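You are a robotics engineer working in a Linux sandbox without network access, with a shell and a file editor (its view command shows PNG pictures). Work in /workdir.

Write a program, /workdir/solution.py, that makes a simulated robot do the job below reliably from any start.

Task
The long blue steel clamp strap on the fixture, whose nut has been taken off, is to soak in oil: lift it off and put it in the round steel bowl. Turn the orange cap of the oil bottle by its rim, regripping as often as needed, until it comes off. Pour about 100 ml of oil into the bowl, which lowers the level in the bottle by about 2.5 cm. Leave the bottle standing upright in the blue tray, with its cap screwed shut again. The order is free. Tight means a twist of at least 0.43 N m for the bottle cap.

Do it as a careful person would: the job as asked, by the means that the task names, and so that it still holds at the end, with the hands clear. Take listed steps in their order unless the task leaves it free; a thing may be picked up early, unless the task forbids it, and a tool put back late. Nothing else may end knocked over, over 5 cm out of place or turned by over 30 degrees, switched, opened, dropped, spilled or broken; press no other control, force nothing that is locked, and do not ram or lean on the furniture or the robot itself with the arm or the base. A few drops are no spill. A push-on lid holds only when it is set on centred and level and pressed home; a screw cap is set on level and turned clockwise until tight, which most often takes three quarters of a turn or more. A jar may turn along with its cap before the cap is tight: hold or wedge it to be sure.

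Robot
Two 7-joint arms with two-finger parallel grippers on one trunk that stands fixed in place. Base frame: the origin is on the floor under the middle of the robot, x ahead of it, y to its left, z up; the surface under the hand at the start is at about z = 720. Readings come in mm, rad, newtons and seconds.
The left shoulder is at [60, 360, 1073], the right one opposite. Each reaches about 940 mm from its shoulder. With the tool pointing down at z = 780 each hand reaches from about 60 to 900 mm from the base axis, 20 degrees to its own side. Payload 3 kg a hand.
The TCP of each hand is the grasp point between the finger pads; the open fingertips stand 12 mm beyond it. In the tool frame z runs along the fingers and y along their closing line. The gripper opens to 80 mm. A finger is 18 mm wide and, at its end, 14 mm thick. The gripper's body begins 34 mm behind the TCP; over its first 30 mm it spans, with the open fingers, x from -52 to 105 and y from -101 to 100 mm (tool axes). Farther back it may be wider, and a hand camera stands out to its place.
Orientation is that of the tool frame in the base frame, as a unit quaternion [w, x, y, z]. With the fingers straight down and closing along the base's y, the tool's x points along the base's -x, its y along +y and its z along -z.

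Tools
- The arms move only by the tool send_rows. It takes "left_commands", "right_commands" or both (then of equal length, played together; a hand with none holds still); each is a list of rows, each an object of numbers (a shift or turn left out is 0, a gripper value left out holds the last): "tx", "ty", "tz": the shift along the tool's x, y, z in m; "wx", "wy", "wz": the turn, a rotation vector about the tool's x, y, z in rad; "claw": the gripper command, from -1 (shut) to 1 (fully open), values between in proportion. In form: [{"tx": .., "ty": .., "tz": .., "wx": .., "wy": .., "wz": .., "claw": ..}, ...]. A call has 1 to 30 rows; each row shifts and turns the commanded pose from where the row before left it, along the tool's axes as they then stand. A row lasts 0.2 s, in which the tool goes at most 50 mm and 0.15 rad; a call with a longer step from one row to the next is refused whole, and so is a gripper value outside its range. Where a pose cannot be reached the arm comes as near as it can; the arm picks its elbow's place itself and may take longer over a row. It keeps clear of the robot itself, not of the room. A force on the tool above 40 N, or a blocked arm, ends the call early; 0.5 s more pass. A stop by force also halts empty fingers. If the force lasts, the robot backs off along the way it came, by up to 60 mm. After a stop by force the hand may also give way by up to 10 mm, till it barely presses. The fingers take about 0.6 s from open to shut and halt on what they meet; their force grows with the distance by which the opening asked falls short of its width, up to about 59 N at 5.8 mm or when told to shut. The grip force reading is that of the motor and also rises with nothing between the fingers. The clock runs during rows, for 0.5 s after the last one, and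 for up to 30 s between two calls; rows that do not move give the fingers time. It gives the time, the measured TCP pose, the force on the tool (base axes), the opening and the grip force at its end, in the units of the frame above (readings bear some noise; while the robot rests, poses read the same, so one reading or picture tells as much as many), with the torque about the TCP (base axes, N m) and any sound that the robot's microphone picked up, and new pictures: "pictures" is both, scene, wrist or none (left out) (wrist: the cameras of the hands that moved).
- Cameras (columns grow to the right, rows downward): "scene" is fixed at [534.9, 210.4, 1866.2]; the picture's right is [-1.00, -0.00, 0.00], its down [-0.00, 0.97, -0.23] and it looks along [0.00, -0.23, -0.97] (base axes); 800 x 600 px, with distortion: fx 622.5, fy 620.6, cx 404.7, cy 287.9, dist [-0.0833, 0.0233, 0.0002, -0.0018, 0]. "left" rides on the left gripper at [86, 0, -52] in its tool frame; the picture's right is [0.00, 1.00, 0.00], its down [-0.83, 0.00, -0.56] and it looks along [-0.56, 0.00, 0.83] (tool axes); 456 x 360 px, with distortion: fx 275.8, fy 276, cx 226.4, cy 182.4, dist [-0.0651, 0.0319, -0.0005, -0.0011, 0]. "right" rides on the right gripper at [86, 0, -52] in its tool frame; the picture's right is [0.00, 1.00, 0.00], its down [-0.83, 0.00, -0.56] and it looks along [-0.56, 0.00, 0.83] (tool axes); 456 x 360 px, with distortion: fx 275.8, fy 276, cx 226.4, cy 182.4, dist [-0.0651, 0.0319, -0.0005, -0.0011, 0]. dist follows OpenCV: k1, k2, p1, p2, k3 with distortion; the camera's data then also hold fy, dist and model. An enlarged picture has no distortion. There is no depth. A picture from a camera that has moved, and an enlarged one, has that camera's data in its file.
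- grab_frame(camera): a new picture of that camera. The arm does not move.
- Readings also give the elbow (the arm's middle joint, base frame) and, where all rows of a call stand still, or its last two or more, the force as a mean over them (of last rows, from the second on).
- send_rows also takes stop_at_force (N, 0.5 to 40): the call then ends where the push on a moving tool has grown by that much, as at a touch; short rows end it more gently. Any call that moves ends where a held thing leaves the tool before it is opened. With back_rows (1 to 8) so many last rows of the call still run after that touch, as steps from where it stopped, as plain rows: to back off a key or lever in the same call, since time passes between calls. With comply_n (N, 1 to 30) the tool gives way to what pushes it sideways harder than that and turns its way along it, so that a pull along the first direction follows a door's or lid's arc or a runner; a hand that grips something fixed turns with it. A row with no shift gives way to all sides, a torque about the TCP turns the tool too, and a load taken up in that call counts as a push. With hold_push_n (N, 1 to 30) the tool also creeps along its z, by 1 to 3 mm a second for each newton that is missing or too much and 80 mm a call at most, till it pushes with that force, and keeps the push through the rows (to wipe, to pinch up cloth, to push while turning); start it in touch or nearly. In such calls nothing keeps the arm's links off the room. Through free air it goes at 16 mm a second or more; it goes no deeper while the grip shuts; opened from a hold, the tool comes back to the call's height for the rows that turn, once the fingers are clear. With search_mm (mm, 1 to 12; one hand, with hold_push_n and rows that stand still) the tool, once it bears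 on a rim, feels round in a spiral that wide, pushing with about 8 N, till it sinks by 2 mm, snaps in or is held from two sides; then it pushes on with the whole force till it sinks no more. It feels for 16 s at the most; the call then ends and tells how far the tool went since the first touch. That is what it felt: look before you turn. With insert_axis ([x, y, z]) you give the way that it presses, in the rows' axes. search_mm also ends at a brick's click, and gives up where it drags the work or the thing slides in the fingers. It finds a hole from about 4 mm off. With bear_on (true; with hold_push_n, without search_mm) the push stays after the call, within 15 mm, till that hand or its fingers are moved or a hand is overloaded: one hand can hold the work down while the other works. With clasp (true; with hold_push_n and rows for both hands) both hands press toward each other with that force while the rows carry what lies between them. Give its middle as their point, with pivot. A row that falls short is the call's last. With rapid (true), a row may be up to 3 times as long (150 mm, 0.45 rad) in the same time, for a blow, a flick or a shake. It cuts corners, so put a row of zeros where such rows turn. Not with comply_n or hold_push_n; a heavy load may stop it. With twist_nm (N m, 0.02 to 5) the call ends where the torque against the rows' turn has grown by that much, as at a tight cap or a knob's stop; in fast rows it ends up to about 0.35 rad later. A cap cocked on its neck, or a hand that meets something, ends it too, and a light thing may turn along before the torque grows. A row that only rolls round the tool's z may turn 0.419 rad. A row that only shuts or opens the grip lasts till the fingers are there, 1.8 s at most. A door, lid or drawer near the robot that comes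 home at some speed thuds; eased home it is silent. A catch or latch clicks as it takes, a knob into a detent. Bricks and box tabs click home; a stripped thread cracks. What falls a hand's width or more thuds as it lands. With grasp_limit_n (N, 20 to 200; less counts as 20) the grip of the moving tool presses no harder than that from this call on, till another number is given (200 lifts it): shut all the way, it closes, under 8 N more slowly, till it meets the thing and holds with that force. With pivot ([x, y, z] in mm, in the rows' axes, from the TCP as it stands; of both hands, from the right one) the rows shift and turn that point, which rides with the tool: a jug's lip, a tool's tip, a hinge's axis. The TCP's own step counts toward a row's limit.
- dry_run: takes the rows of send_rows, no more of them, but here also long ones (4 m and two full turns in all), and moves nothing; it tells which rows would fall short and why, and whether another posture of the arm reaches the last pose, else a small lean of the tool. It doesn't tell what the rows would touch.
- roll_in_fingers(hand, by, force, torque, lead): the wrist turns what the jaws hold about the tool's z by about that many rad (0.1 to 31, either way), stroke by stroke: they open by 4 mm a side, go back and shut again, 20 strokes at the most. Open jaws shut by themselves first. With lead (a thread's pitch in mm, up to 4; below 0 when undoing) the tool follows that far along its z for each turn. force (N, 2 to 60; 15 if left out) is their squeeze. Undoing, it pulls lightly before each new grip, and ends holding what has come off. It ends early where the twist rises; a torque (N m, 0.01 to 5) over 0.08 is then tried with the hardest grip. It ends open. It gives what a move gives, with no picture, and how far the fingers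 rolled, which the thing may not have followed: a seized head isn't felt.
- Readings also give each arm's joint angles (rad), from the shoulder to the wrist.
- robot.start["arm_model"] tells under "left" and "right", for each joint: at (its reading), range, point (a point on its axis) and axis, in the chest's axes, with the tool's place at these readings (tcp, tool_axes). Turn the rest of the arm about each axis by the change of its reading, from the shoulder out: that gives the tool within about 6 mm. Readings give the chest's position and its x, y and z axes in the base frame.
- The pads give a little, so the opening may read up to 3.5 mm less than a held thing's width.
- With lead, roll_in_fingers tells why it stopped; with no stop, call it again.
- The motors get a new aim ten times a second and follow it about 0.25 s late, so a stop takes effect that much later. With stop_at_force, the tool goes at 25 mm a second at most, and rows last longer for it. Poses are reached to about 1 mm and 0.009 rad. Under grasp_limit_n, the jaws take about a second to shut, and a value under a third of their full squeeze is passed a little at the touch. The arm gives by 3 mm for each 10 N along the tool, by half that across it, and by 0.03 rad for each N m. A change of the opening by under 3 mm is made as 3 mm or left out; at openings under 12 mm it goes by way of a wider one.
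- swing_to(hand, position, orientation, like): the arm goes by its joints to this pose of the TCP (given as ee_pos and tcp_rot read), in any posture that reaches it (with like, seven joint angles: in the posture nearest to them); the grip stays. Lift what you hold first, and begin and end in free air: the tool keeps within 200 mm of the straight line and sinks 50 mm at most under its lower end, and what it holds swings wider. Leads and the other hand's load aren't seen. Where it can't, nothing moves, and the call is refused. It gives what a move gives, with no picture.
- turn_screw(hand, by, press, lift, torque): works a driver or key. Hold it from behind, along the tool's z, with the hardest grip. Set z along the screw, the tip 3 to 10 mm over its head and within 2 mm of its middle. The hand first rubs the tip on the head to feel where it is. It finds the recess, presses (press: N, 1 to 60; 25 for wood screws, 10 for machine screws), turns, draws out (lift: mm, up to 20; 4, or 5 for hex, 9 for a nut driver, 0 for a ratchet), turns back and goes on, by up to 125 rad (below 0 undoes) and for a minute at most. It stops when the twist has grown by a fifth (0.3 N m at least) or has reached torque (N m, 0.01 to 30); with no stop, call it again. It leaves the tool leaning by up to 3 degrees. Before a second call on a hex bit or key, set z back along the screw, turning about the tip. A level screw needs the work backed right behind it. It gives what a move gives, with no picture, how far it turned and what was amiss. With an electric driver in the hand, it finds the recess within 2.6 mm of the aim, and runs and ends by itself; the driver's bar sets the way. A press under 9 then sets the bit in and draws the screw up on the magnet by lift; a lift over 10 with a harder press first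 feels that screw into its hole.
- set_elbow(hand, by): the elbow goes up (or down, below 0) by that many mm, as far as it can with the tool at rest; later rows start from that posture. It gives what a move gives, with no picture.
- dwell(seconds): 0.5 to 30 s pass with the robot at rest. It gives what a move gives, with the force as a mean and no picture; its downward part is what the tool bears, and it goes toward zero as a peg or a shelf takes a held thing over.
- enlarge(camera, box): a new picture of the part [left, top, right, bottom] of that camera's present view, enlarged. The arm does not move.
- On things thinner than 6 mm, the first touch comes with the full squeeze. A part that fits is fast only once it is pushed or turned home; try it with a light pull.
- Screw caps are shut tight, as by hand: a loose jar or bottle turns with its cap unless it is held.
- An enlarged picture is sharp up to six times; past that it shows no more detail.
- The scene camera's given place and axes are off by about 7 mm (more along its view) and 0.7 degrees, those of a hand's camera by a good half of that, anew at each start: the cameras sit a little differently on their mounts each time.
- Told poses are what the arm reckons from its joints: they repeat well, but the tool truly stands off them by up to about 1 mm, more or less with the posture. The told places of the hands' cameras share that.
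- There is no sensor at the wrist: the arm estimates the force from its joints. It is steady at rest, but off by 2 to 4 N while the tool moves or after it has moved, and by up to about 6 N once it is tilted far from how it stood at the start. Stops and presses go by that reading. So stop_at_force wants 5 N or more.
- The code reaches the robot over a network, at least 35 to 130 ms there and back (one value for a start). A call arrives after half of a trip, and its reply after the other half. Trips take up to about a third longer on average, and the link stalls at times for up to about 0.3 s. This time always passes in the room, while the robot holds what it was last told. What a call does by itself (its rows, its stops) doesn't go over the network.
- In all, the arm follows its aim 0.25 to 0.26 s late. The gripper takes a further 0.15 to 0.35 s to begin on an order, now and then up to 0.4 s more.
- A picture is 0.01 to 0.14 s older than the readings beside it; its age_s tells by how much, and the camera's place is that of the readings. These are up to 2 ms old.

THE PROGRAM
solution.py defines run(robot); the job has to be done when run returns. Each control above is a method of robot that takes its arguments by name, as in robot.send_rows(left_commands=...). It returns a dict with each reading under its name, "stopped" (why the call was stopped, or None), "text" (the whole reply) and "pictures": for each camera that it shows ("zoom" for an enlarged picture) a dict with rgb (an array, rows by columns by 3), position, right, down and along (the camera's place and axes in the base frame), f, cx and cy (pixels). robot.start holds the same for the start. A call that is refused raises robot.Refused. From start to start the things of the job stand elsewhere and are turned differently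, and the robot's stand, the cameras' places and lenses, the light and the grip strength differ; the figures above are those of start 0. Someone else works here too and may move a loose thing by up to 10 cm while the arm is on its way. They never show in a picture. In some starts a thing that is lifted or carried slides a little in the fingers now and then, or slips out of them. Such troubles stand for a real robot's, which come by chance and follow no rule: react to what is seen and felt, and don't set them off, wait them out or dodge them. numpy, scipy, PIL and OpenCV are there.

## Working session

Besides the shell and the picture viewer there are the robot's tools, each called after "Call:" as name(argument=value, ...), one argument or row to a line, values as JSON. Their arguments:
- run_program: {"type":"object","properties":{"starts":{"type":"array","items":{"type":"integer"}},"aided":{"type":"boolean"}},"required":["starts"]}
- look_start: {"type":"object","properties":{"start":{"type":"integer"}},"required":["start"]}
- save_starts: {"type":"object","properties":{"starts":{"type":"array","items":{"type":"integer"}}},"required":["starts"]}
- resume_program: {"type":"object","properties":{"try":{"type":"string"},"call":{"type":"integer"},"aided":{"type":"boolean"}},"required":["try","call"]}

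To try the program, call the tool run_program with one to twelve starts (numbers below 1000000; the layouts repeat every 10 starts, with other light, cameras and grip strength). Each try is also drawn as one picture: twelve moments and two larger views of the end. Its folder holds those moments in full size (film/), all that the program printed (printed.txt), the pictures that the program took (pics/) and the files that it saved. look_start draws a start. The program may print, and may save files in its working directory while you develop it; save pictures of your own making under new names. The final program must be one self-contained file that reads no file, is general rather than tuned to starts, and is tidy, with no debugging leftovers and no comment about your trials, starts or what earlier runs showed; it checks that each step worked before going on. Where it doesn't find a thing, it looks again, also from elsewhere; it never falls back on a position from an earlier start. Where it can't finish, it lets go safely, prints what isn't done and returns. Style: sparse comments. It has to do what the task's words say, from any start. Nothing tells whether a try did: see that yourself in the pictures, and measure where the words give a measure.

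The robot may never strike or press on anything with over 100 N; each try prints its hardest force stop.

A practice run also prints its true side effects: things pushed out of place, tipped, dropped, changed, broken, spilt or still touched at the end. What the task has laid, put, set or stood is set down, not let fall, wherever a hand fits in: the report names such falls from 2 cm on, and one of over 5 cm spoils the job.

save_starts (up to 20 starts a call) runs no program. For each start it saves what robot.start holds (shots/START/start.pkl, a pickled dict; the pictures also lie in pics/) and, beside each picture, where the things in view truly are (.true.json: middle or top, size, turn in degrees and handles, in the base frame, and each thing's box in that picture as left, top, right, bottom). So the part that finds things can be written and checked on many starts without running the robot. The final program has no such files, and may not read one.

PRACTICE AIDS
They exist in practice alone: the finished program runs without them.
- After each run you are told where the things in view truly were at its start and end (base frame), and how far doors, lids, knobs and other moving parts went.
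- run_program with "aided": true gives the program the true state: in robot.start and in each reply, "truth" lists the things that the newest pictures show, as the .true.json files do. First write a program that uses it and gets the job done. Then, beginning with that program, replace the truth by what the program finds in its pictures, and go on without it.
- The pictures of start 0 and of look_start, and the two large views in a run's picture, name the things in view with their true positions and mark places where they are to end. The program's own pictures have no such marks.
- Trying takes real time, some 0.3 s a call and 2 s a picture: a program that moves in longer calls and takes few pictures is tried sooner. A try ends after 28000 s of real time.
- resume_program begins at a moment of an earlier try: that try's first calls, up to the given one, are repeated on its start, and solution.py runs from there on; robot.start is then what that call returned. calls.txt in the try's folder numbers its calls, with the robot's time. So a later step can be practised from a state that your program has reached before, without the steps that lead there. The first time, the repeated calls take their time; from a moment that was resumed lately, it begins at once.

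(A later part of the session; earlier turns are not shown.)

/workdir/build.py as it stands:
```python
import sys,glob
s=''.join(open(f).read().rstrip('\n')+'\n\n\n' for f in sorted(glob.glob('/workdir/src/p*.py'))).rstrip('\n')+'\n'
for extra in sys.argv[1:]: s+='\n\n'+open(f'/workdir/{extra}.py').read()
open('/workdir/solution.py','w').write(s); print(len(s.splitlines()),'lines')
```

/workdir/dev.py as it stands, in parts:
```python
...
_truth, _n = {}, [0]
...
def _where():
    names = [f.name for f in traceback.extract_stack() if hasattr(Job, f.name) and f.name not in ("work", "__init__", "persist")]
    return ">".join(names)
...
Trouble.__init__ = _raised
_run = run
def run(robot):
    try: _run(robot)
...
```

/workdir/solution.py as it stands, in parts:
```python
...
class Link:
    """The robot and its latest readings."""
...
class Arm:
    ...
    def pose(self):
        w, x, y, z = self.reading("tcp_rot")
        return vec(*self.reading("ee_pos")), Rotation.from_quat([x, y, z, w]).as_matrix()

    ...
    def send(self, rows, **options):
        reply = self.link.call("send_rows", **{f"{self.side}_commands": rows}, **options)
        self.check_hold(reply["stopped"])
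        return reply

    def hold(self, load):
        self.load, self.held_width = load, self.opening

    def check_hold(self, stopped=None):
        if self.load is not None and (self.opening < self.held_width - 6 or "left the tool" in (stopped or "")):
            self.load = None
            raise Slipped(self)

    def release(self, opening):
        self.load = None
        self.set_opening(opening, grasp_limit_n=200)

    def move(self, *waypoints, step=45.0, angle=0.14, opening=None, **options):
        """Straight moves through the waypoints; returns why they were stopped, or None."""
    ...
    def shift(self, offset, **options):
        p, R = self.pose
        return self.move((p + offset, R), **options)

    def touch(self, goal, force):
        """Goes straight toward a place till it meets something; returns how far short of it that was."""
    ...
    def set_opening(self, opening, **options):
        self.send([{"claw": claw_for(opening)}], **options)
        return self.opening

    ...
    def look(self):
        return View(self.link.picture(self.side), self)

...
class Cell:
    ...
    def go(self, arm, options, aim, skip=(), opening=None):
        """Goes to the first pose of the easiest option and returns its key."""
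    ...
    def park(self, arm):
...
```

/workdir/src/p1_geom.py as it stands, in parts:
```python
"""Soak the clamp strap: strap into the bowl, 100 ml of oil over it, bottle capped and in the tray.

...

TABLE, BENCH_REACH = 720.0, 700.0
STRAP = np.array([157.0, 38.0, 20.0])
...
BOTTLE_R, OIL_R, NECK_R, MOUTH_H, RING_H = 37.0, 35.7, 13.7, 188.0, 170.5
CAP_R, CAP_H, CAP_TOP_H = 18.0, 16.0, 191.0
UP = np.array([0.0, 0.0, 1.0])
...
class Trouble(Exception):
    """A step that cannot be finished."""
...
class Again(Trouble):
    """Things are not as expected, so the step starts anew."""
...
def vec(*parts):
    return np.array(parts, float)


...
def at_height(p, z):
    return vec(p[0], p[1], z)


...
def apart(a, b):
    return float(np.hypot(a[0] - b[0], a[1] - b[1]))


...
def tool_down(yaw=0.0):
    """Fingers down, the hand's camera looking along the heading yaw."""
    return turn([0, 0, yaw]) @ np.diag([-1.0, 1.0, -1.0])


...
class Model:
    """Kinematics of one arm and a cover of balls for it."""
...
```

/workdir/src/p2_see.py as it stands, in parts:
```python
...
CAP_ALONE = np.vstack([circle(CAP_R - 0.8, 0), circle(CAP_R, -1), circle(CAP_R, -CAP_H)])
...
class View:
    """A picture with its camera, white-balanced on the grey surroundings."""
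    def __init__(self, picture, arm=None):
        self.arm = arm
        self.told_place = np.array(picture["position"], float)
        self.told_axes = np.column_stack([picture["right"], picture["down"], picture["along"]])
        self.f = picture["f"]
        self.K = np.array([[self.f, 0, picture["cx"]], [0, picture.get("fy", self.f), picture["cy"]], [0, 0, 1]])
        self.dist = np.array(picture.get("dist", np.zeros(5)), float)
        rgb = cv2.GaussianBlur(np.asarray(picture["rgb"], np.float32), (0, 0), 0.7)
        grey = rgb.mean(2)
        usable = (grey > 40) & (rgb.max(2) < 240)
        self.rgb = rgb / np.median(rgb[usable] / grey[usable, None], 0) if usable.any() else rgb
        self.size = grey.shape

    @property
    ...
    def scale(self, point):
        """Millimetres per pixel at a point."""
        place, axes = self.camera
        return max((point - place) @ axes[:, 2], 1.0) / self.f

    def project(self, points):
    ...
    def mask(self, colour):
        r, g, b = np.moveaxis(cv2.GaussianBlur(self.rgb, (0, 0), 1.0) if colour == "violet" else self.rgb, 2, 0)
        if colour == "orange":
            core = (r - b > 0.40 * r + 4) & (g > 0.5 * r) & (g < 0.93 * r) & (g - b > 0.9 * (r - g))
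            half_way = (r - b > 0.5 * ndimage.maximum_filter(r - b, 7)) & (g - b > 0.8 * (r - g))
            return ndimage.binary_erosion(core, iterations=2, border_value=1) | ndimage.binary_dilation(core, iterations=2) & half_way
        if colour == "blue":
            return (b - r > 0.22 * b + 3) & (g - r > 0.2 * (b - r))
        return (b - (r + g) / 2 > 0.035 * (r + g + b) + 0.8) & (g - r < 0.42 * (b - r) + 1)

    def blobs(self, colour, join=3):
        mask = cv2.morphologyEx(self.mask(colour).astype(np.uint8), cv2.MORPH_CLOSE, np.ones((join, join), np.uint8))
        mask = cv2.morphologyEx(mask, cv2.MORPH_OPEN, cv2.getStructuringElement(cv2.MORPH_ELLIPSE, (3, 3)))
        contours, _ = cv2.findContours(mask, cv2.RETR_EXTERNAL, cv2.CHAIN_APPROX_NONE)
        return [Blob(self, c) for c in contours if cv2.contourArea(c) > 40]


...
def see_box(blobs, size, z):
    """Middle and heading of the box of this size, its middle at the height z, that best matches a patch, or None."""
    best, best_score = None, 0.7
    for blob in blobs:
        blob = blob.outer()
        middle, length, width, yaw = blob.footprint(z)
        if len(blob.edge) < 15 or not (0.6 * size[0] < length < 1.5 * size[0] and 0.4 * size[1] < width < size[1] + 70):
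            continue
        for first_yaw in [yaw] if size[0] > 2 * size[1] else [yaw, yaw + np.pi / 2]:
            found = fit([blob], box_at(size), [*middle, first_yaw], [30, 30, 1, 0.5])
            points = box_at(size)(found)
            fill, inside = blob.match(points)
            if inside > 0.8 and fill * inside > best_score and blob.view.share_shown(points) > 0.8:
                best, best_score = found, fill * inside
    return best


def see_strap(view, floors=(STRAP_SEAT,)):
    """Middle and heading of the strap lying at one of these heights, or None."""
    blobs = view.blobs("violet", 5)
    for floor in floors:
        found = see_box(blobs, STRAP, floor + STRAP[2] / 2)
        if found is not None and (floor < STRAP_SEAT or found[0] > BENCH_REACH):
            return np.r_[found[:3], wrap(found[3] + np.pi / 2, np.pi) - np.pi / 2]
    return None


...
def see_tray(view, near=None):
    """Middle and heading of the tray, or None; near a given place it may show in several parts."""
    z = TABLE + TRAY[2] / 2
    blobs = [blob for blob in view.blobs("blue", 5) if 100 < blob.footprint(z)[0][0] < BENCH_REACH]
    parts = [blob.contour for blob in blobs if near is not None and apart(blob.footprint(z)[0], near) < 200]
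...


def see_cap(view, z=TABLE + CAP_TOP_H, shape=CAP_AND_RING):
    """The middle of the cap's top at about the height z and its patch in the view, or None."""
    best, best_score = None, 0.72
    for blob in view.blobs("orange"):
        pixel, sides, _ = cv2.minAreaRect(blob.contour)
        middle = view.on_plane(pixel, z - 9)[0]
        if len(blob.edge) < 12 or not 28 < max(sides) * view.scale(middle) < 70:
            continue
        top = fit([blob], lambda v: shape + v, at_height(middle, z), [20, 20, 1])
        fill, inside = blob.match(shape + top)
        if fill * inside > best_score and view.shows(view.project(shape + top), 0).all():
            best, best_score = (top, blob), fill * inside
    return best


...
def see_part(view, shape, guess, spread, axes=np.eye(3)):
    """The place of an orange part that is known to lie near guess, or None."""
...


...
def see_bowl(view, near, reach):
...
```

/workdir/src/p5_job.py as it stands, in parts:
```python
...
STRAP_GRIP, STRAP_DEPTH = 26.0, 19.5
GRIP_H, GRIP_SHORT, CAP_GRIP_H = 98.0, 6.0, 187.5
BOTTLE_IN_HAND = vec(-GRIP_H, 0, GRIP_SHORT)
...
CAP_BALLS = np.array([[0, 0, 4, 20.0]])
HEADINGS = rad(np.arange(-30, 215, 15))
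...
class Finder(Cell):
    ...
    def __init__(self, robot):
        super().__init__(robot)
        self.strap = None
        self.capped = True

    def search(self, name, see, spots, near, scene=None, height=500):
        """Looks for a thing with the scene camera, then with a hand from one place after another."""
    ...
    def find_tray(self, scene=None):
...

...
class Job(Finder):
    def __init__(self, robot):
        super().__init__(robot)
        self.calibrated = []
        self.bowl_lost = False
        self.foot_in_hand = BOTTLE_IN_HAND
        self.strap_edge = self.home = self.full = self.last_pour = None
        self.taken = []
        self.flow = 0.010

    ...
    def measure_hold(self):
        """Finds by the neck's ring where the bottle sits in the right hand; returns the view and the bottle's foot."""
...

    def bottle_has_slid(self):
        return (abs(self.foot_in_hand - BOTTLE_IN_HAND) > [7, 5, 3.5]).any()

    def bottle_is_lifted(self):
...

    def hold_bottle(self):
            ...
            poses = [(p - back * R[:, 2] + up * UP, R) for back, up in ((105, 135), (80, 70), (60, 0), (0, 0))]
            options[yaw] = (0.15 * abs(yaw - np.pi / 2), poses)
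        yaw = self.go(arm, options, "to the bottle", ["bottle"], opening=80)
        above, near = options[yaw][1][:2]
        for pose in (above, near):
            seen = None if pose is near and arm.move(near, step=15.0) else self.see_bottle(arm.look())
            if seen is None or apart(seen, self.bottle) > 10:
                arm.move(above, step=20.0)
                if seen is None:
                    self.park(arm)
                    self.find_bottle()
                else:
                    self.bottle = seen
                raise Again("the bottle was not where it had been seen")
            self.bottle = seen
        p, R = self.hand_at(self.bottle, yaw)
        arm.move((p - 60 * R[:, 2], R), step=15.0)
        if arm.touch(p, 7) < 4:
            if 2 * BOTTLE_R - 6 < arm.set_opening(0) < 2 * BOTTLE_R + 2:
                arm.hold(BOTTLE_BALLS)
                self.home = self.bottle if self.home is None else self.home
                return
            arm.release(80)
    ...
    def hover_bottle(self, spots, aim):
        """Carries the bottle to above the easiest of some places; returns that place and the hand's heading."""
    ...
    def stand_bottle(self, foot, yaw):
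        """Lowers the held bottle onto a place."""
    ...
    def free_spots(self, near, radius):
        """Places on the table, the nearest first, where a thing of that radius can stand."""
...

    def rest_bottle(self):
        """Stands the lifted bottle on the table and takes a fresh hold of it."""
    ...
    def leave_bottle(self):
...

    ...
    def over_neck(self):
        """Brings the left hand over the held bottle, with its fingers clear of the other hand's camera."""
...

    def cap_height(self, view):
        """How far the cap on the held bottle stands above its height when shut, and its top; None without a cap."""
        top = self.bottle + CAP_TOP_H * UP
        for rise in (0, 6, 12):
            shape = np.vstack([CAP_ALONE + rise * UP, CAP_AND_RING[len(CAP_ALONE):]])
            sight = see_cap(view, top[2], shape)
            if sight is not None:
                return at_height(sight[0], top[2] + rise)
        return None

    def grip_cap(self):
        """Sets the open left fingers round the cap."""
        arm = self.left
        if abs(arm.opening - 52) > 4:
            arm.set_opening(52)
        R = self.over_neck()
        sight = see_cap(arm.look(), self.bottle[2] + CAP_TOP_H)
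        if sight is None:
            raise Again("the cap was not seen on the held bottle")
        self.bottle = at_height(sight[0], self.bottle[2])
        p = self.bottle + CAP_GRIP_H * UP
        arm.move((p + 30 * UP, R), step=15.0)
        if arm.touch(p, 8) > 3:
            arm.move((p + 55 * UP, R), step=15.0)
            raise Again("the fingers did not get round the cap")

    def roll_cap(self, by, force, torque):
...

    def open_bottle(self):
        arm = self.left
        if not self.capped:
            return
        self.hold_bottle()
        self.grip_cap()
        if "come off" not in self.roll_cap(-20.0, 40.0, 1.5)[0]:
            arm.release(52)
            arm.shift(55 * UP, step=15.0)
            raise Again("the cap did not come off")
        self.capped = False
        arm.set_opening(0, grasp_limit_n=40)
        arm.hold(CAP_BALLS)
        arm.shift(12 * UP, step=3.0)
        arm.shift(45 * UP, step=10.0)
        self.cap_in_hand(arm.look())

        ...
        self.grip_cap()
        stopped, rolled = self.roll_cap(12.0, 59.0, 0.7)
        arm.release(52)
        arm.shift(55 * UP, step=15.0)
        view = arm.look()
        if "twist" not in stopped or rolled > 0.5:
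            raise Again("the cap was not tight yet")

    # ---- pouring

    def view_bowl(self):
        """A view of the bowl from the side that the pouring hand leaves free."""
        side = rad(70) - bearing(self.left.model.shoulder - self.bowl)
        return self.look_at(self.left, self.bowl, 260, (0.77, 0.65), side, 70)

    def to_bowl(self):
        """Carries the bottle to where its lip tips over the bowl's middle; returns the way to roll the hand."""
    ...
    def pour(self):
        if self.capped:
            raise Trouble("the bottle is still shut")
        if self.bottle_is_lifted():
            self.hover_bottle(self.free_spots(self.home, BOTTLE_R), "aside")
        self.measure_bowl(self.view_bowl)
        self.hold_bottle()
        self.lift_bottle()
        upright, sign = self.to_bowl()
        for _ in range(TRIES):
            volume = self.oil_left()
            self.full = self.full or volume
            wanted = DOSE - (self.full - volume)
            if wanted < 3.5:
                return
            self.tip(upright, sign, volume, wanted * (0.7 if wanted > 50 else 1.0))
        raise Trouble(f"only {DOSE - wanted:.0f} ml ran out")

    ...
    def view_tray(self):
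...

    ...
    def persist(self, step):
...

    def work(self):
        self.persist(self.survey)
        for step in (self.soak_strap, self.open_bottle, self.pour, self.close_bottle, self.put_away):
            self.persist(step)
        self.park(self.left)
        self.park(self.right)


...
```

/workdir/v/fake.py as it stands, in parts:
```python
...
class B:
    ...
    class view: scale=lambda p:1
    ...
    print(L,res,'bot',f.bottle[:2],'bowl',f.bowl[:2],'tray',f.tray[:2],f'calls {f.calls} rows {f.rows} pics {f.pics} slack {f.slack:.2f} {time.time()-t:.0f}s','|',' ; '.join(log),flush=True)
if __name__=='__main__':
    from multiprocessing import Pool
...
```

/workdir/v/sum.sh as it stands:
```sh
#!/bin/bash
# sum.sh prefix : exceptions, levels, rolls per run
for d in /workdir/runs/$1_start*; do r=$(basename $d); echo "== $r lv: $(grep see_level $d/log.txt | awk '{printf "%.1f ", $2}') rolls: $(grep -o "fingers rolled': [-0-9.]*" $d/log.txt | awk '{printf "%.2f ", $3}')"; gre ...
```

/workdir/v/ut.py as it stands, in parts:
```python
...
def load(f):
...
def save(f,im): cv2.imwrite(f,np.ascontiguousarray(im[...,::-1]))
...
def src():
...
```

View /tmp/m.png

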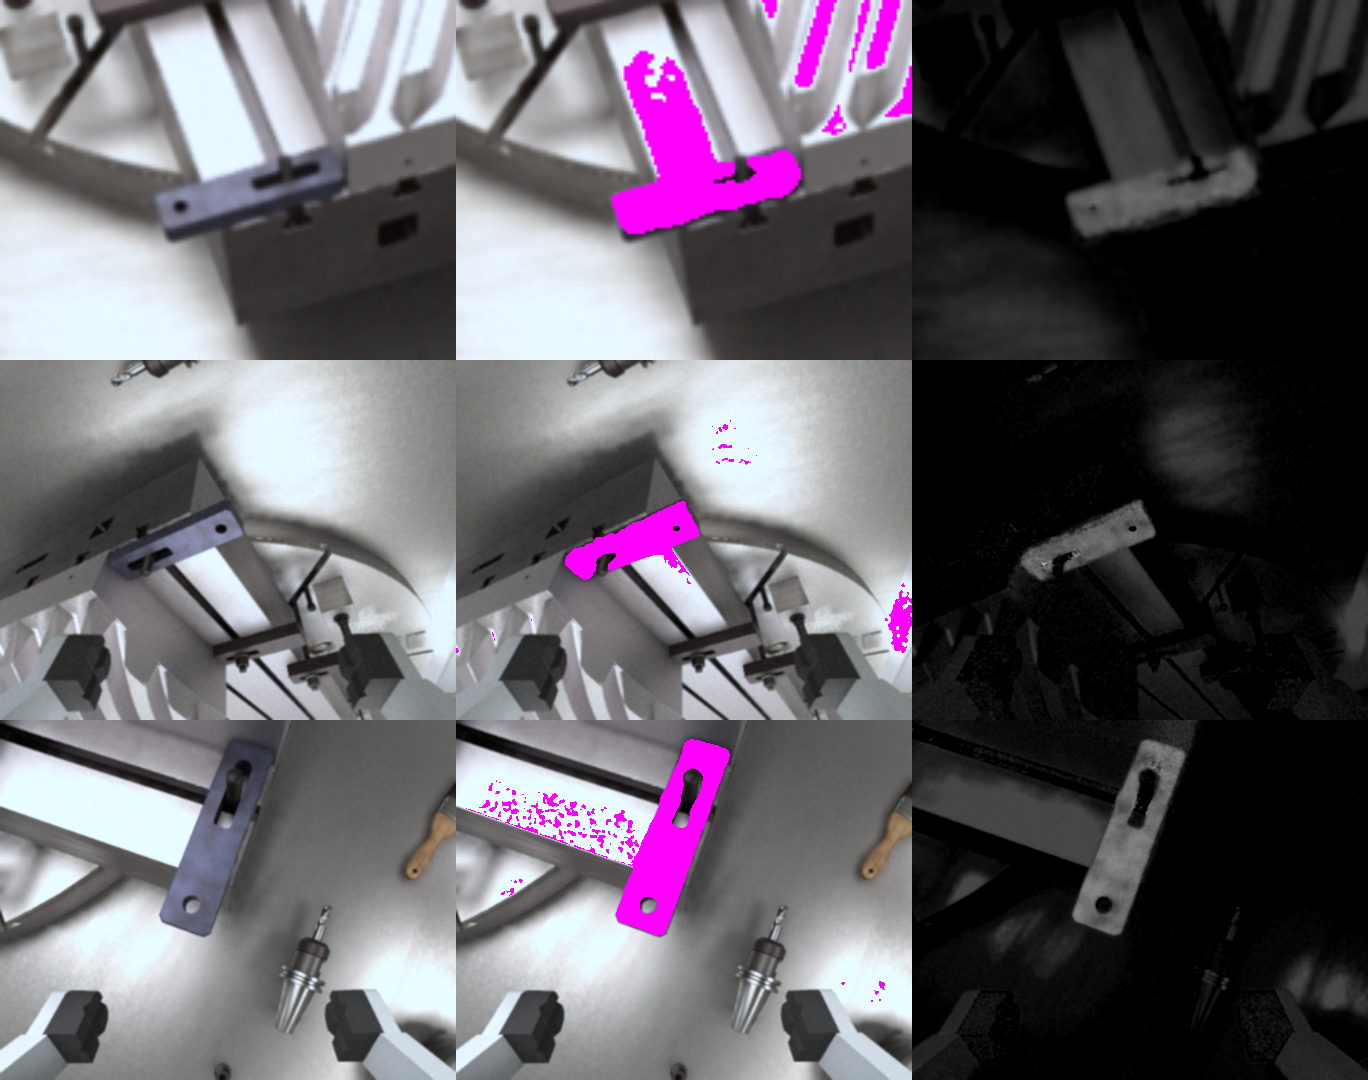

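```bash
cd /workdir && python3 - <<'E'
s=open('src/p2_see.py').read()
old=s[s.index('        if colour == "blue":'):s.index('    def blobs(self')]
new='''        if colour == "blue":
            return (b - r > 0.22 * b + 3) & (g - r > 0.2 * (b - r)) & ~self.glare
        return (b - (r + g) / 2 > 0.035 * (r + g + b) + 0.8) & (g - r < 0.42 * (b - r) + 1) & ~self.glare

'''
s=s.replace(old,new)
s=s.replace('''        self.size = grey.shape
''','''        self.glare = rgb[..., :2].max(2) > 215
        self.size = grey.shape
''')
open('src/p2_see.py','w').write(s)
E
cat v/t_box.py; python3 -c "
import json; d=json.load(open('/workdir/shots/3/pics/000_scene.true.json')); print([ {k:v for k,v in t.items()} for t in d['things'][:3]])"
```

```text
import sys,time; sys.path.insert(0,'v')
from ut import *
g=src(); globals().update(g)
class A: mount_error=np.zeros(6)
for run in sys.argv[1:]:
    s=int(run.split('start')[1]); th=truth(s); S=np.array(th['long stop strap']['centre'])
    if S[0]>1000: S=S-[239,44,0]
    T=np.array(th['nut tray']['top']); a=[];b=[]
    for f in pics(run)[2:18]:
        v=View(load(f),None if 'scene' in f else A); c=see_strap(v); t=see_tray(v)
        k=f.split('_')[-1][0]
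        sh=v.share_shown(box_at(STRAP)(np.r_[S,rad(-79)])); th_=v.share_shown(box_at(TRAY)(np.r_[T,rad(th['nut tray']['yaw'])]))
        if c is not None or sh>.8: a.append(k+('-' if c is None else '%.0f/%.0f'%(apart(c,S),np.degrees(c[3])+79)))
        if t is not None or th_>.8: b.append(k+('-' if t is None else '%.0f/%.0f'%(apart(t,T),wrap(np.degrees(t[3])-th['nut tray']['yaw'],180))))
    print(run,'S',*a,' T',*b)
[{'name': 'long stop strap', 'centre': [839.0, 20.0, 950.0], 'size': [157.0, 38.0, 20.0], 'yaw': -79.0, 'tilt': 0, 'foot_top_z': [940.0, 960.0], 'box': [600, 383, 662, 451]}, {'name': 'rinse bowl', 'centre': [311.0, 8.0, 760.0], 'size': [212.0, 207.0, 81.0], 'yaw': 173.0, 'tilt': 0, 'foot_top_z': [720.0, 801.0], 'box': [383, 212, 482, 306]}, {'name': 'way oil bottle', 'centre': [366.0, -226.0, 814.0], 'size': [74.0, 74.0, 188.0], 'yaw': 68.0, 'tilt': 0, 'foot_top_z': [720.0, 908.0], 'box': [341, 312, 380, 366]}]
```

Call:
save_starts(
  starts=[100,101,102,103,104,105,106,107,108,109,110,111,112,113,114,115,116,117,118,119],
)

```text
shots/100: start.pkl, pics/000_scene.true.json, pics/000_right.true.json, pics/000_left.true.json
shots/101: start.pkl, pics/000_scene.true.json, pics/000_right.true.json, pics/000_left.true.json
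shots/102: start.pkl, pics/000_scene.true.json, pics/000_right.true.json, pics/000_left.true.json
shots/103: start.pkl, pics/000_scene.true.json, pics/000_right.true.json, pics/000_left.true.json
shots/104: start.pkl, pics/000_scene.true.json, pics/000_right.true.json, pics/000_left.true.json
shots/105: start.pkl, pics/000_scene.true.json, pics/000_right.true.json, pics/000_left.true.json
shots/106: start.pkl, pics/000_scene.true.json, pics/000_right.true.json, pics/000_left.true.json
shots/107: start.pkl, pics/000_scene.true.json, pics/000_right.true.json, pics/000_left.true.json
shots/108: start.pkl, pics/000_scene.true.json, pics/000_right.true.json, pics/000_left.true.json
shots/109: start.pkl, pics/000_scene.true.json, pics/000_right.true.json, pics/000_left.true.json
shots/110: start.pkl, pics/000_scene.true.json, pics/000_right.true.json, pics/000_left.true.json
shots/111: start.pkl, pics/000_scene.true.json, pics/000_right.true.json, pics/000_left.true.json
shots/112: start.pkl, pics/000_scene.true.json, pics/000_right.true.json, pics/000_left.true.json
shots/113: start.pkl, pics/000_scene.true.json, pics/000_right.true.json, pics/000_left.true.json
shots/114: start.pkl, pics/000_scene.true.json, pics/000_right.true.json, pics/000_left.true.json
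shots/115: start.pkl, pics/000_scene.true.json, pics/000_right.true.json, pics/000_left.true.json
shots/116: start.pkl, pics/000_scene.true.json, pics/000_right.true.json, pics/000_left.true.json
shots/117: start.pkl, pics/000_scene.true.json, pics/000_right.true.json, pics/000_left.true.json
shots/118: start.pkl, pics/000_scene.true.json, pics/000_right.true.json, pics/000_left.true.json
shots/119: start.pkl, pics/000_scene.true.json, pics/000_right.true.json, pics/000_left.true.json
```

Call:
save_starts(
  starts=[120,121,122,123,124,125,126,127,128,129,130,131,132,133,134,135,136,137,138,139],
)

```text
shots/120: start.pkl, pics/000_scene.true.json, pics/000_right.true.json, pics/000_left.true.json
shots/121: start.pkl, pics/000_scene.true.json, pics/000_right.true.json, pics/000_left.true.json
shots/122: start.pkl, pics/000_scene.true.json, pics/000_right.true.json, pics/000_left.true.json
shots/123: start.pkl, pics/000_scene.true.json, pics/000_right.true.json, pics/000_left.true.json
shots/124: start.pkl, pics/000_scene.true.json, pics/000_right.true.json, pics/000_left.true.json
shots/125: start.pkl, pics/000_scene.true.json, pics/000_right.true.json, pics/000_left.true.json
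shots/126: start.pkl, pics/000_scene.true.json, pics/000_right.true.json, pics/000_left.true.json
shots/127: start.pkl, pics/000_scene.true.json, pics/000_right.true.json, pics/000_left.true.json
shots/128: start.pkl, pics/000_scene.true.json, pics/000_right.true.json, pics/000_left.true.json
shots/129: start.pkl, pics/000_scene.true.json, pics/000_right.true.json, pics/000_left.true.json
shots/130: start.pkl, pics/000_scene.true.json, pics/000_right.true.json, pics/000_left.true.json
shots/131: start.pkl, pics/000_scene.true.json, pics/000_right.true.json, pics/000_left.true.json
shots/132: start.pkl, pics/000_scene.true.json, pics/000_right.true.json, pics/000_left.true.json
shots/133: start.pkl, pics/000_scene.true.json, pics/000_right.true.json, pics/000_left.true.json
shots/134: start.pkl, pics/000_scene.true.json, pics/000_right.true.json, pics/000_left.true.json
shots/135: start.pkl, pics/000_scene.true.json, pics/000_right.true.json, pics/000_left.true.json
shots/136: start.pkl, pics/000_scene.true.json, pics/000_right.true.json, pics/000_left.true.json
shots/137: start.pkl, pics/000_scene.true.json, pics/000_right.true.json, pics/000_left.true.json
shots/138: start.pkl, pics/000_scene.true.json, pics/000_right.true.json, pics/000_left.true.json
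shots/139: start.pkl, pics/000_scene.true.json, pics/000_right.true.json, pics/000_left.true.json
```

Call:
save_starts(
  starts=[140,141,142,143,144,145,146,147,148,149,150,151,152,153,154,155,156,157,158,159],
)

```text
shots/140: start.pkl, pics/000_scene.true.json, pics/000_right.true.json, pics/000_left.true.json
shots/141: start.pkl, pics/000_scene.true.json, pics/000_right.true.json, pics/000_left.true.json
shots/142: start.pkl, pics/000_scene.true.json, pics/000_right.true.json, pics/000_left.true.json
shots/143: start.pkl, pics/000_scene.true.json, pics/000_right.true.json, pics/000_left.true.json
shots/144: start.pkl, pics/000_scene.true.json, pics/000_right.true.json, pics/000_left.true.json
shots/145: start.pkl, pics/000_scene.true.json, pics/000_right.true.json, pics/000_left.true.json
shots/146: start.pkl, pics/000_scene.true.json, pics/000_right.true.json, pics/000_left.true.json
shots/147: start.pkl, pics/000_scene.true.json, pics/000_right.true.json, pics/000_left.true.json
shots/148: start.pkl, pics/000_scene.true.json, pics/000_right.true.json, pics/000_left.true.json
shots/149: start.pkl, pics/000_scene.true.json, pics/000_right.true.json, pics/000_left.true.json
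shots/150: start.pkl, pics/000_scene.true.json, pics/000_right.true.json, pics/000_left.true.json
shots/151: start.pkl, pics/000_scene.true.json, pics/000_right.true.json, pics/000_left.true.json
shots/152: start.pkl, pics/000_scene.true.json, pics/000_right.true.json, pics/000_left.true.json
shots/153: start.pkl, pics/000_scene.true.json, pics/000_right.true.json, pics/000_left.true.json
shots/154: start.pkl, pics/000_scene.true.json, pics/000_right.true.json, pics/000_left.true.json
shots/155: start.pkl, pics/000_scene.true.json, pics/000_right.true.json, pics/000_left.true.json
shots/156: start.pkl, pics/000_scene.true.json, pics/000_right.true.json, pics/000_left.true.json
shots/157: start.pkl, pics/000_scene.true.json, pics/000_right.true.json, pics/000_left.true.json
shots/158: start.pkl, pics/000_scene.true.json, pics/000_right.true.json, pics/000_left.true.json
shots/159: start.pkl, pics/000_scene.true.json, pics/000_right.true.json, pics/000_left.true.json
```

```bash
cd /workdir; cat > v/t_shots.py <<'E'
import sys; sys.path.insert(0,'v')
from ut import *
from multiprocessing import Pool
g=src(); globals().update(g)
LAY={0:((839,120),(426,147),(404,-33),(340,-175)),1:((839,120),(302,174),(308,-84),(304,-245)),2:((939,270),(482,356),(421,41),(394,-267)),3:((839,20),(311,8),(366,-226),(361,-627)),4:((839,120),(461,163),(253,98),(411,-406)),5:((839,20),(388,211),(346,-95),(407,-336)),6:((839,70),(343,35),(299,-250),(287,-673)),7:((839,20),(382,255),(457,-127),(396,-382)),8:((839,70),(307,270),(249,-17),(280,-254)),9:((839,120),(322,109),(321,-121),(351,-352))}
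def one(s):
    out=[]
    for cam in ('scene','left','right'):
        f=f'/workdir/shots/{s}/pics/000_{cam}'; v=View(load(f)); th=json.load(open(f+'.true.json'))['things']; T=LAY[s%10]
        c=see_cap(v)
        for name,key,t,found in (('S','long stop strap',T[0],see_strap(v)),('W','rinse bowl',T[1],see_bowl(v,vec(400,50),480)),('C','bottle cap',T[2],c and c[0]),('T','nut tray',T[3],see_tray(v))):
            box=[x['box'] for x in th if x['name']==key and apart(x.get('centre',x.get('top')),t)<10]
            inside=box and box[0][0]>1 and box[0][1]>1 and box[0][2]<v.size[1]-2 and box[0][3]<v.size[0]-2
            if found is not None: out.append((s,cam,name,'ok' if apart(found,t)<40 else 'FALSE',apart(found,t),found))
            elif inside: out.append((s,cam,name,'miss',0,box[0]))
    return out
if __name__=='__main__':
    S=sorted(int(d) for d in os.listdir('/workdir/shots'))
    with Pool(2) as P: R=sum(P.map(one,S),[])
    import collections,pickle; print(sorted(collections.Counter((r[2],r[1],r[3]) for r in R).items())); pickle.dump(R,open('/tmp/R.pkl','wb'))
    for r in R:
        if r[3]=='FALSE': print(r)
    ims=[]
    for r in R:
        if r[3]=='miss' and r[2] in (sys.argv[1:] or 'SWCT'):
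            im=load(f'/workdir/shots/{r[0]}/pics/000_{r[1]}')['rgb']; b=r[5]; w=int(max(b[2]-b[0],b[3]-b[1])*1.4)+10
            c=cv2.resize(cv2.getRectSubPix(im,(w,w),((b[0]+b[2])/2,(b[1]+b[3])/2)),(140,140)); cv2.putText(c,f'{r[0]}{r[1][0]}{r[2]}',(2,12),0,.45,(0,255,0)); ims.append((r[2],c))
    ims=[i for _,i in sorted(ims,key=lambda x:x[0])]
    ims+=[ims[0]*0]*(-len(ims)%12); save('/tmp/m.png',np.vstack([np.hstack(ims[i:i+12]) for i in range(0,len(ims),12)]))
E
OMP_NUM_THREADS=1 python3 v/t_shots.py
```

```text
multiprocessing.pool.RemoteTraceback: 
"""
Traceback (most recent call last):
  File "/workdir/v/t_shots.py", line 12, in one
    box=[x['box'] for x in th if x['name']==key and apart(x.get('centre',x.get('top')),t)<10]
         ~^^^^^^^
KeyError: 'box'
"""

The above exception was the direct cause of the following exception:

Traceback (most recent call last):
  File "/workdir/v/t_shots.py", line 19, in <module>
    with Pool(2) as P: R=sum(P.map(one,S),[])
                             ~~~~~^^^^^^^
KeyError: 'box'
```

```bash
cd /workdir && sed -i "s/if x\['name'\]==key and apart/if x['name']==key and 'box' in x and apart/; s/'nut tray',T\[3\]/'hardware tray',T[3]/" v/t_shots.py && OMP_NUM_THREADS=1 python3 v/t_shots.py
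```

```text
[(('C', 'right', 'ok'), 7), (('C', 'scene', 'miss'), 5), (('C', 'scene', 'ok'), 75), (('S', 'left', 'miss'), 20), (('S', 'left', 'ok'), 53), (('S', 'right', 'miss'), 12), (('S', 'right', 'ok'), 22), (('S', 'scene', 'FALSE'), 1), (('S', 'scene', 'miss'), 1), (('S', 'scene', 'ok'), 78), (('T', 'left', 'FALSE'), 1), (('T', 'right', 'FALSE'), 1), (('T', 'right', 'ok'), 2), (('T', 'scene', 'ok'), 73), (('W', 'left', 'ok'), 24), (('W', 'scene', 'miss'), 5), (('W', 'scene', 'ok'), 75)]
(115, 'scene', 'S', 'FALSE', 46.13282003731813, array([850.56895129, -24.65866602, 949.97325116,  -1.3843061 ]))
(139, 'left', 'T', 'FALSE', 1475.3105967434183, array([6.95652418e+02, 1.08248809e+03, 7.35188853e+02, 4.46141324e-02]))
(156, 'right', 'T', 'FALSE', 521.7242562051181, array([  686.21340371, -1008.89411696,   735.02115444,     2.30970097]))
```

View /tmp/m.png

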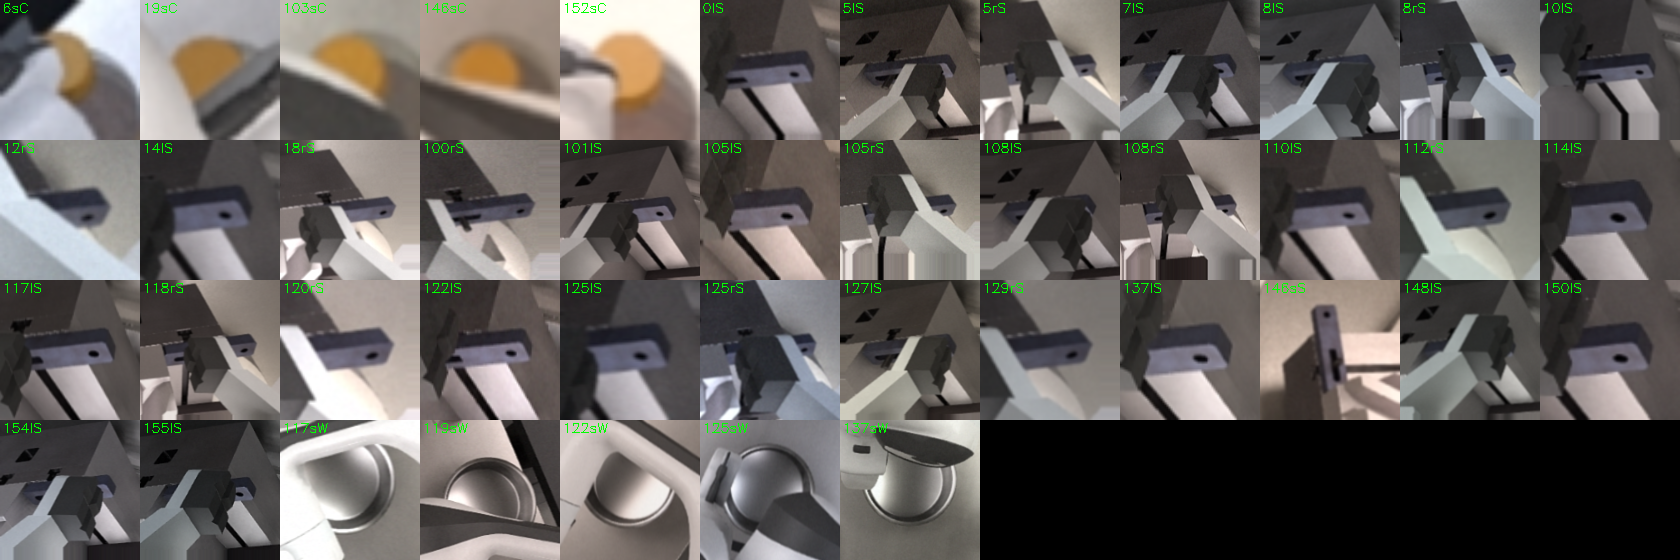

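```bash
cd /workdir && python3 - <<'E'
import sys; sys.path.insert(0,'v')
from ut import *
g=src(); globals().update(g)
ims=[]
for s,c in ((146,(839,70,950)),(115,(839,20,950))):
    v=View(load(f'shots/{s}/pics/000_scene')); im=np.clip(v.rgb,0,255).astype(np.uint8); m=v.mask('violet')
    r,gg,b=np.moveaxis(v.rgb,2,0); sc=np.clip((b-(r+gg)/2)/(r+gg+b+20)*2500,0,255).astype(np.uint8)
    o=im.copy(); o[m]=(255,0,255)
    p=v.project(np.array(c,float)).astype(int); ims.append(np.hstack([cv2.resize(cv2.getRectSubPix(i,(152,120),(float(p[0]),float(p[1]))),(456,360)) for i in [im,o,np.dstack([sc]*3)]]))
save('/tmp/m.png',np.vstack(ims))
E
```

```text
(no output)
```

View /tmp/m.png

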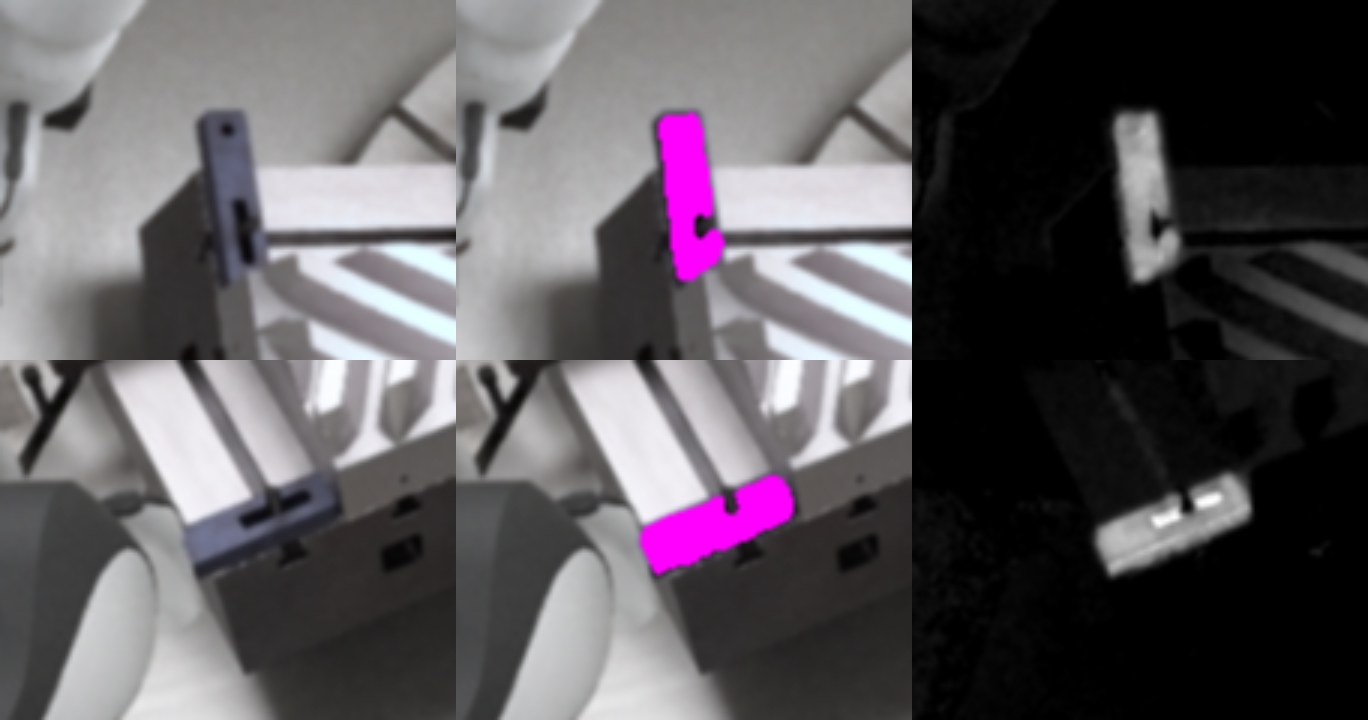

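```bash
cd /workdir && python3 - <<'E'
import re
def sub(f,old,new):
    s=open(f).read(); assert old in s,old; open(f,'w').write(s.replace(old,new))
def cut(f,a,b,new):
    s=open(f).read(); i=s.index(a); j=s.index(b,i) if b else len(s); open(f,'w').write(s[:i]+new+s[j:])
G,S,J='src/p1_geom.py','src/p2_see.py','src/p5_job.py'
sub(G,'TABLE, BENCH_REACH = 720.0, 700.0','TABLE, BENCH_DEPTH, REACH = 720.0, 700.0, 1050.0')
s=open(S).read().replace('BENCH_REACH','BENCH_DEPTH'); open(S,'w').write(s)
sub(S,'''        if len(blob.edge) < 15 or not (0.6 * size[0] < length < 1.5 * size[0] and 0.4 * size[1] < width < size[1] + 70):
''','''        sized = 0.6 * size[0] < length < 1.5 * size[0] and 0.4 * size[1] < width < size[1] + 70
        if len(blob.edge) < 15 or not sized or np.hypot(*middle[:2]) > REACH:
''')
sub(S,'''        if len(blob.edge) < 12 or not 28 < max(sides) * view.scale(middle) < 70:''','''        if len(blob.edge) < 12 or not 28 < max(sides) * view.scale(middle) < 70 or np.hypot(*middle[:2]) > REACH:''')
sub(J,'GRIP_H, GRIP_SHORT, CAP_GRIP_H = 98.0, 6.0, 187.5','GRIP_H, GRIP_SHORT, CAP_GRIP_H = 98.0, 5.0, 187.5')
sub(J,'> [7, 5, 3.5]).any()','> [7, 6, 5]).any()')
sub(J,'if wanted < 3.5:','if wanted < 6:')
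sub(J,'''        self.strap = None
        self.capped = True
''','''        self.strap = None
        self.capped, self.bowl_lost = True, False
        self.calibrated = []
''')
sub(J,'''        self.calibrated = []
        self.bowl_lost = False
        self.foot_in_hand = BOTTLE_IN_HAND
''','''        self.foot_in_hand, self.neck_bias = BOTTLE_IN_HAND, np.zeros(3)
''')
cut(J,'    def cap_height(self, view):','    def grip_cap(self):','')
cut(J,'    def open_bottle(self):','    # ---- pouring','''    def unscrew(self):
        arm = self.left
        self.grip_cap()
        if "come off" not in self.roll_cap(-20.0, 40.0, 1.5)[0]:
            arm.release(52)
            arm.shift(55 * UP, step=15.0)
            raise Again("the cap did not come off")
        self.capped = False
        arm.set_opening(0, grasp_limit_n=40)
        arm.hold(CAP_BALLS)
        arm.shift(12 * UP, step=3.0)
        arm.shift(45 * UP, step=10.0)
        bias = self.right.pose[1].T @ at_height(self.bottle - self.measure_hold()[1], 0)
        self.neck_bias = np.clip(bias, -3, 3)

    def open_bottle(self):
        if self.capped:
            self.hold_bottle()
            self.unscrew()

    def seat_cap(self):
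        """Sets the held cap over the neck and screws it down; returns whether the thread took."""
        arm = self.left
        self.bottle = at_height(self.measure_hold()[1] + self.right.pose[1] @ self.neck_bias, self.bottle[2])
        R = self.over_neck()
        top = see_part(arm.look(), CAP_ALONE, arm.pose[0] + (CAP_TOP_H - CAP_GRIP_H) * UP, [1, 1, 5])
        arm.check_hold()
        p = self.bottle + CAP_GRIP_H * UP if top is None else self.bottle + CAP_TOP_H * UP - (top - arm.pose[0])
        arm.move((p + 28 * UP, R), step=10.0)
        if 7.5 < arm.touch(p, 8) < 17:
            arm.send([{}] * 5, hold_push_n=8, search_mm=6)
        if arm.pose[0][2] > p[2] + 7.5:
            arm.shift(45 * UP, step=10.0)
            raise Again("the cap did not go over the neck")
        arm.load, self.capped = None, True
        stopped, rolled = self.roll_cap(12.0, 40.0, 0.6)
        arm.shift(50 * UP, step=15.0)
        return "twist" in stopped and rolled > 2.5

    def close_bottle(self):
        arm = self.left
        self.rest_bottle()
        if not self.capped:
            if arm.load is None:
                raise Trouble("the cap was dropped")
            if not self.seat_cap():
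                self.unscrew()
                raise Again("the cap's thread did not take")
        self.grip_cap()
        stopped, rolled = self.roll_cap(12.0, 59.0, 0.7)
        arm.release(52)
        arm.shift(55 * UP, step=15.0)
        if "twist" not in stopped or rolled > 0.5:
            raise Again("the cap was not tight yet")
        arm.look()

''')
sub(J,'''        if seen is None:
            self.hover_bottle(self.free_spots(self.home, BOTTLE_R), "aside")
            seen = see_tray(self.view_tray(), self.tray)
            if seen is None:
                self.find_tray()
            raise Again("the tray was not where it had been seen")
''','''        if seen is None:
            self.hover_bottle(self.free_spots(self.home, BOTTLE_R), "aside")
            self.find_tray(self.view_tray())
            raise Again("the tray was not where it had been seen")
''')
cut(J,'    def work(self):',None,'''    def attempt(self, aim, step):
        try:
            self.persist(step)
            return True
        except (Trouble, self.link.robot.Refused) as trouble:
            print(f"Not done: {aim}, as {trouble}.")
            return False

    def empty_left_hand(self):
        """Sets what the left hand still holds down on the table."""
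        arm = self.left
        if arm.load is None:
            return
        options = {}
        for rank, spot in enumerate(self.free_spots(self.bowl + vec(60, 0, 0), 90)):
            for yaw in HEADINGS[::2] - np.pi / 2:
                R = tool_down(yaw)
                options[rank, yaw] = (0.1 * rank, [(spot + 150 * UP, R), (spot + 13 * UP, R)])
        spot = options[self.go(arm, options, "to the table", ["bench", "load"])][1][1][0]
        arm.touch(spot, 8)
        arm.release(62)
        arm.shift(120 * UP, step=20.0)

    def empty_right_hand(self):
        if self.right.load is not None:
            if self.bottle_is_lifted():
                self.stand_bottle(*self.hover_bottle(self.free_spots(self.home, BOTTLE_R), "to the table"))
            self.right.release(80)
            self.leave_bottle()

    def work(self):
        if self.attempt("any of the job", self.survey):
            for aim, step in (("laying the strap in the bowl", self.soak_strap),
                              ("freeing the left hand", self.empty_left_hand),
                              ("opening the bottle", self.open_bottle),
                              ("pouring the oil", self.pour),
                              ("screwing the cap shut", self.close_bottle),
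                              ("freeing the left hand", self.empty_left_hand),
                              ("standing the bottle in the tray", self.put_away),
                              ("freeing the right hand", self.empty_right_hand)):
                self.attempt(aim, step)
        for arm in (self.left, self.right):
            self.attempt(f"taking the {arm.side} hand clear", lambda: self.park(arm))


def run(robot):
    Job(robot).work()
''')
s=open('dev.py').read()
s=s.replace('("work", "__init__", "persist")','("work", "__init__", "persist", "attempt")')
s=s.replace('_run = run\n','''import pickle
_persist = Job.persist
def _saved(self, step):
    state = {k: v for k, v in self.__dict__.items() if k not in ("link", "left", "right", "calibrated")}
    arms = {a.side: ({k: v for k, v in a.__dict__.items() if k not in ("link", "model")}, a.model.__dict__) for a in (self.left, self.right)}
    pickle.dump((state, arms), open(f"state_{_n[0]}_{step.__name__.strip('<>')}.pkl", "wb"))
    return _persist(self, step)
if not globals().get("NO_STATE"): Job.persist = _saved
def resumed(robot, blob):
    import base64
    state, arms = pickle.loads(base64.b64decode(blob))
    job = Job.__new__(Job); job.link = Link(robot); job.__dict__.update(state)
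    for side, (a, m) in arms.items():
        arm = Arm.__new__(Arm); arm.__dict__.update(a); arm.link = job.link; arm.model = Model.__new__(Model); arm.model.__dict__.update(m); setattr(job, side, arm)
    job.calibrated = [job.left, job.right]
    return job
_run = run
''')
open('dev.py','w').write(s)
open('build.py','w').write('''import sys,glob,base64
s=''.join(open(f).read().rstrip('\\n')+'\\n\\n\\n' for f in sorted(glob.glob('/workdir/src/p*.py'))).rstrip('\\n')+'\\n'
for extra in sys.argv[1:]:
    if extra.endswith('.pkl'): s+=f'\\n\\nSTATE = {base64.b64encode(open(extra,"rb").read())!r}\\n'
    else: s+='\\n\\n'+open(f'/workdir/{extra}.py').read()
open('/workdir/solution.py','w').write(s); print(len(s.splitlines()),'lines')
''')
E
python3 build.py dev
```

```text
1461 lines
```

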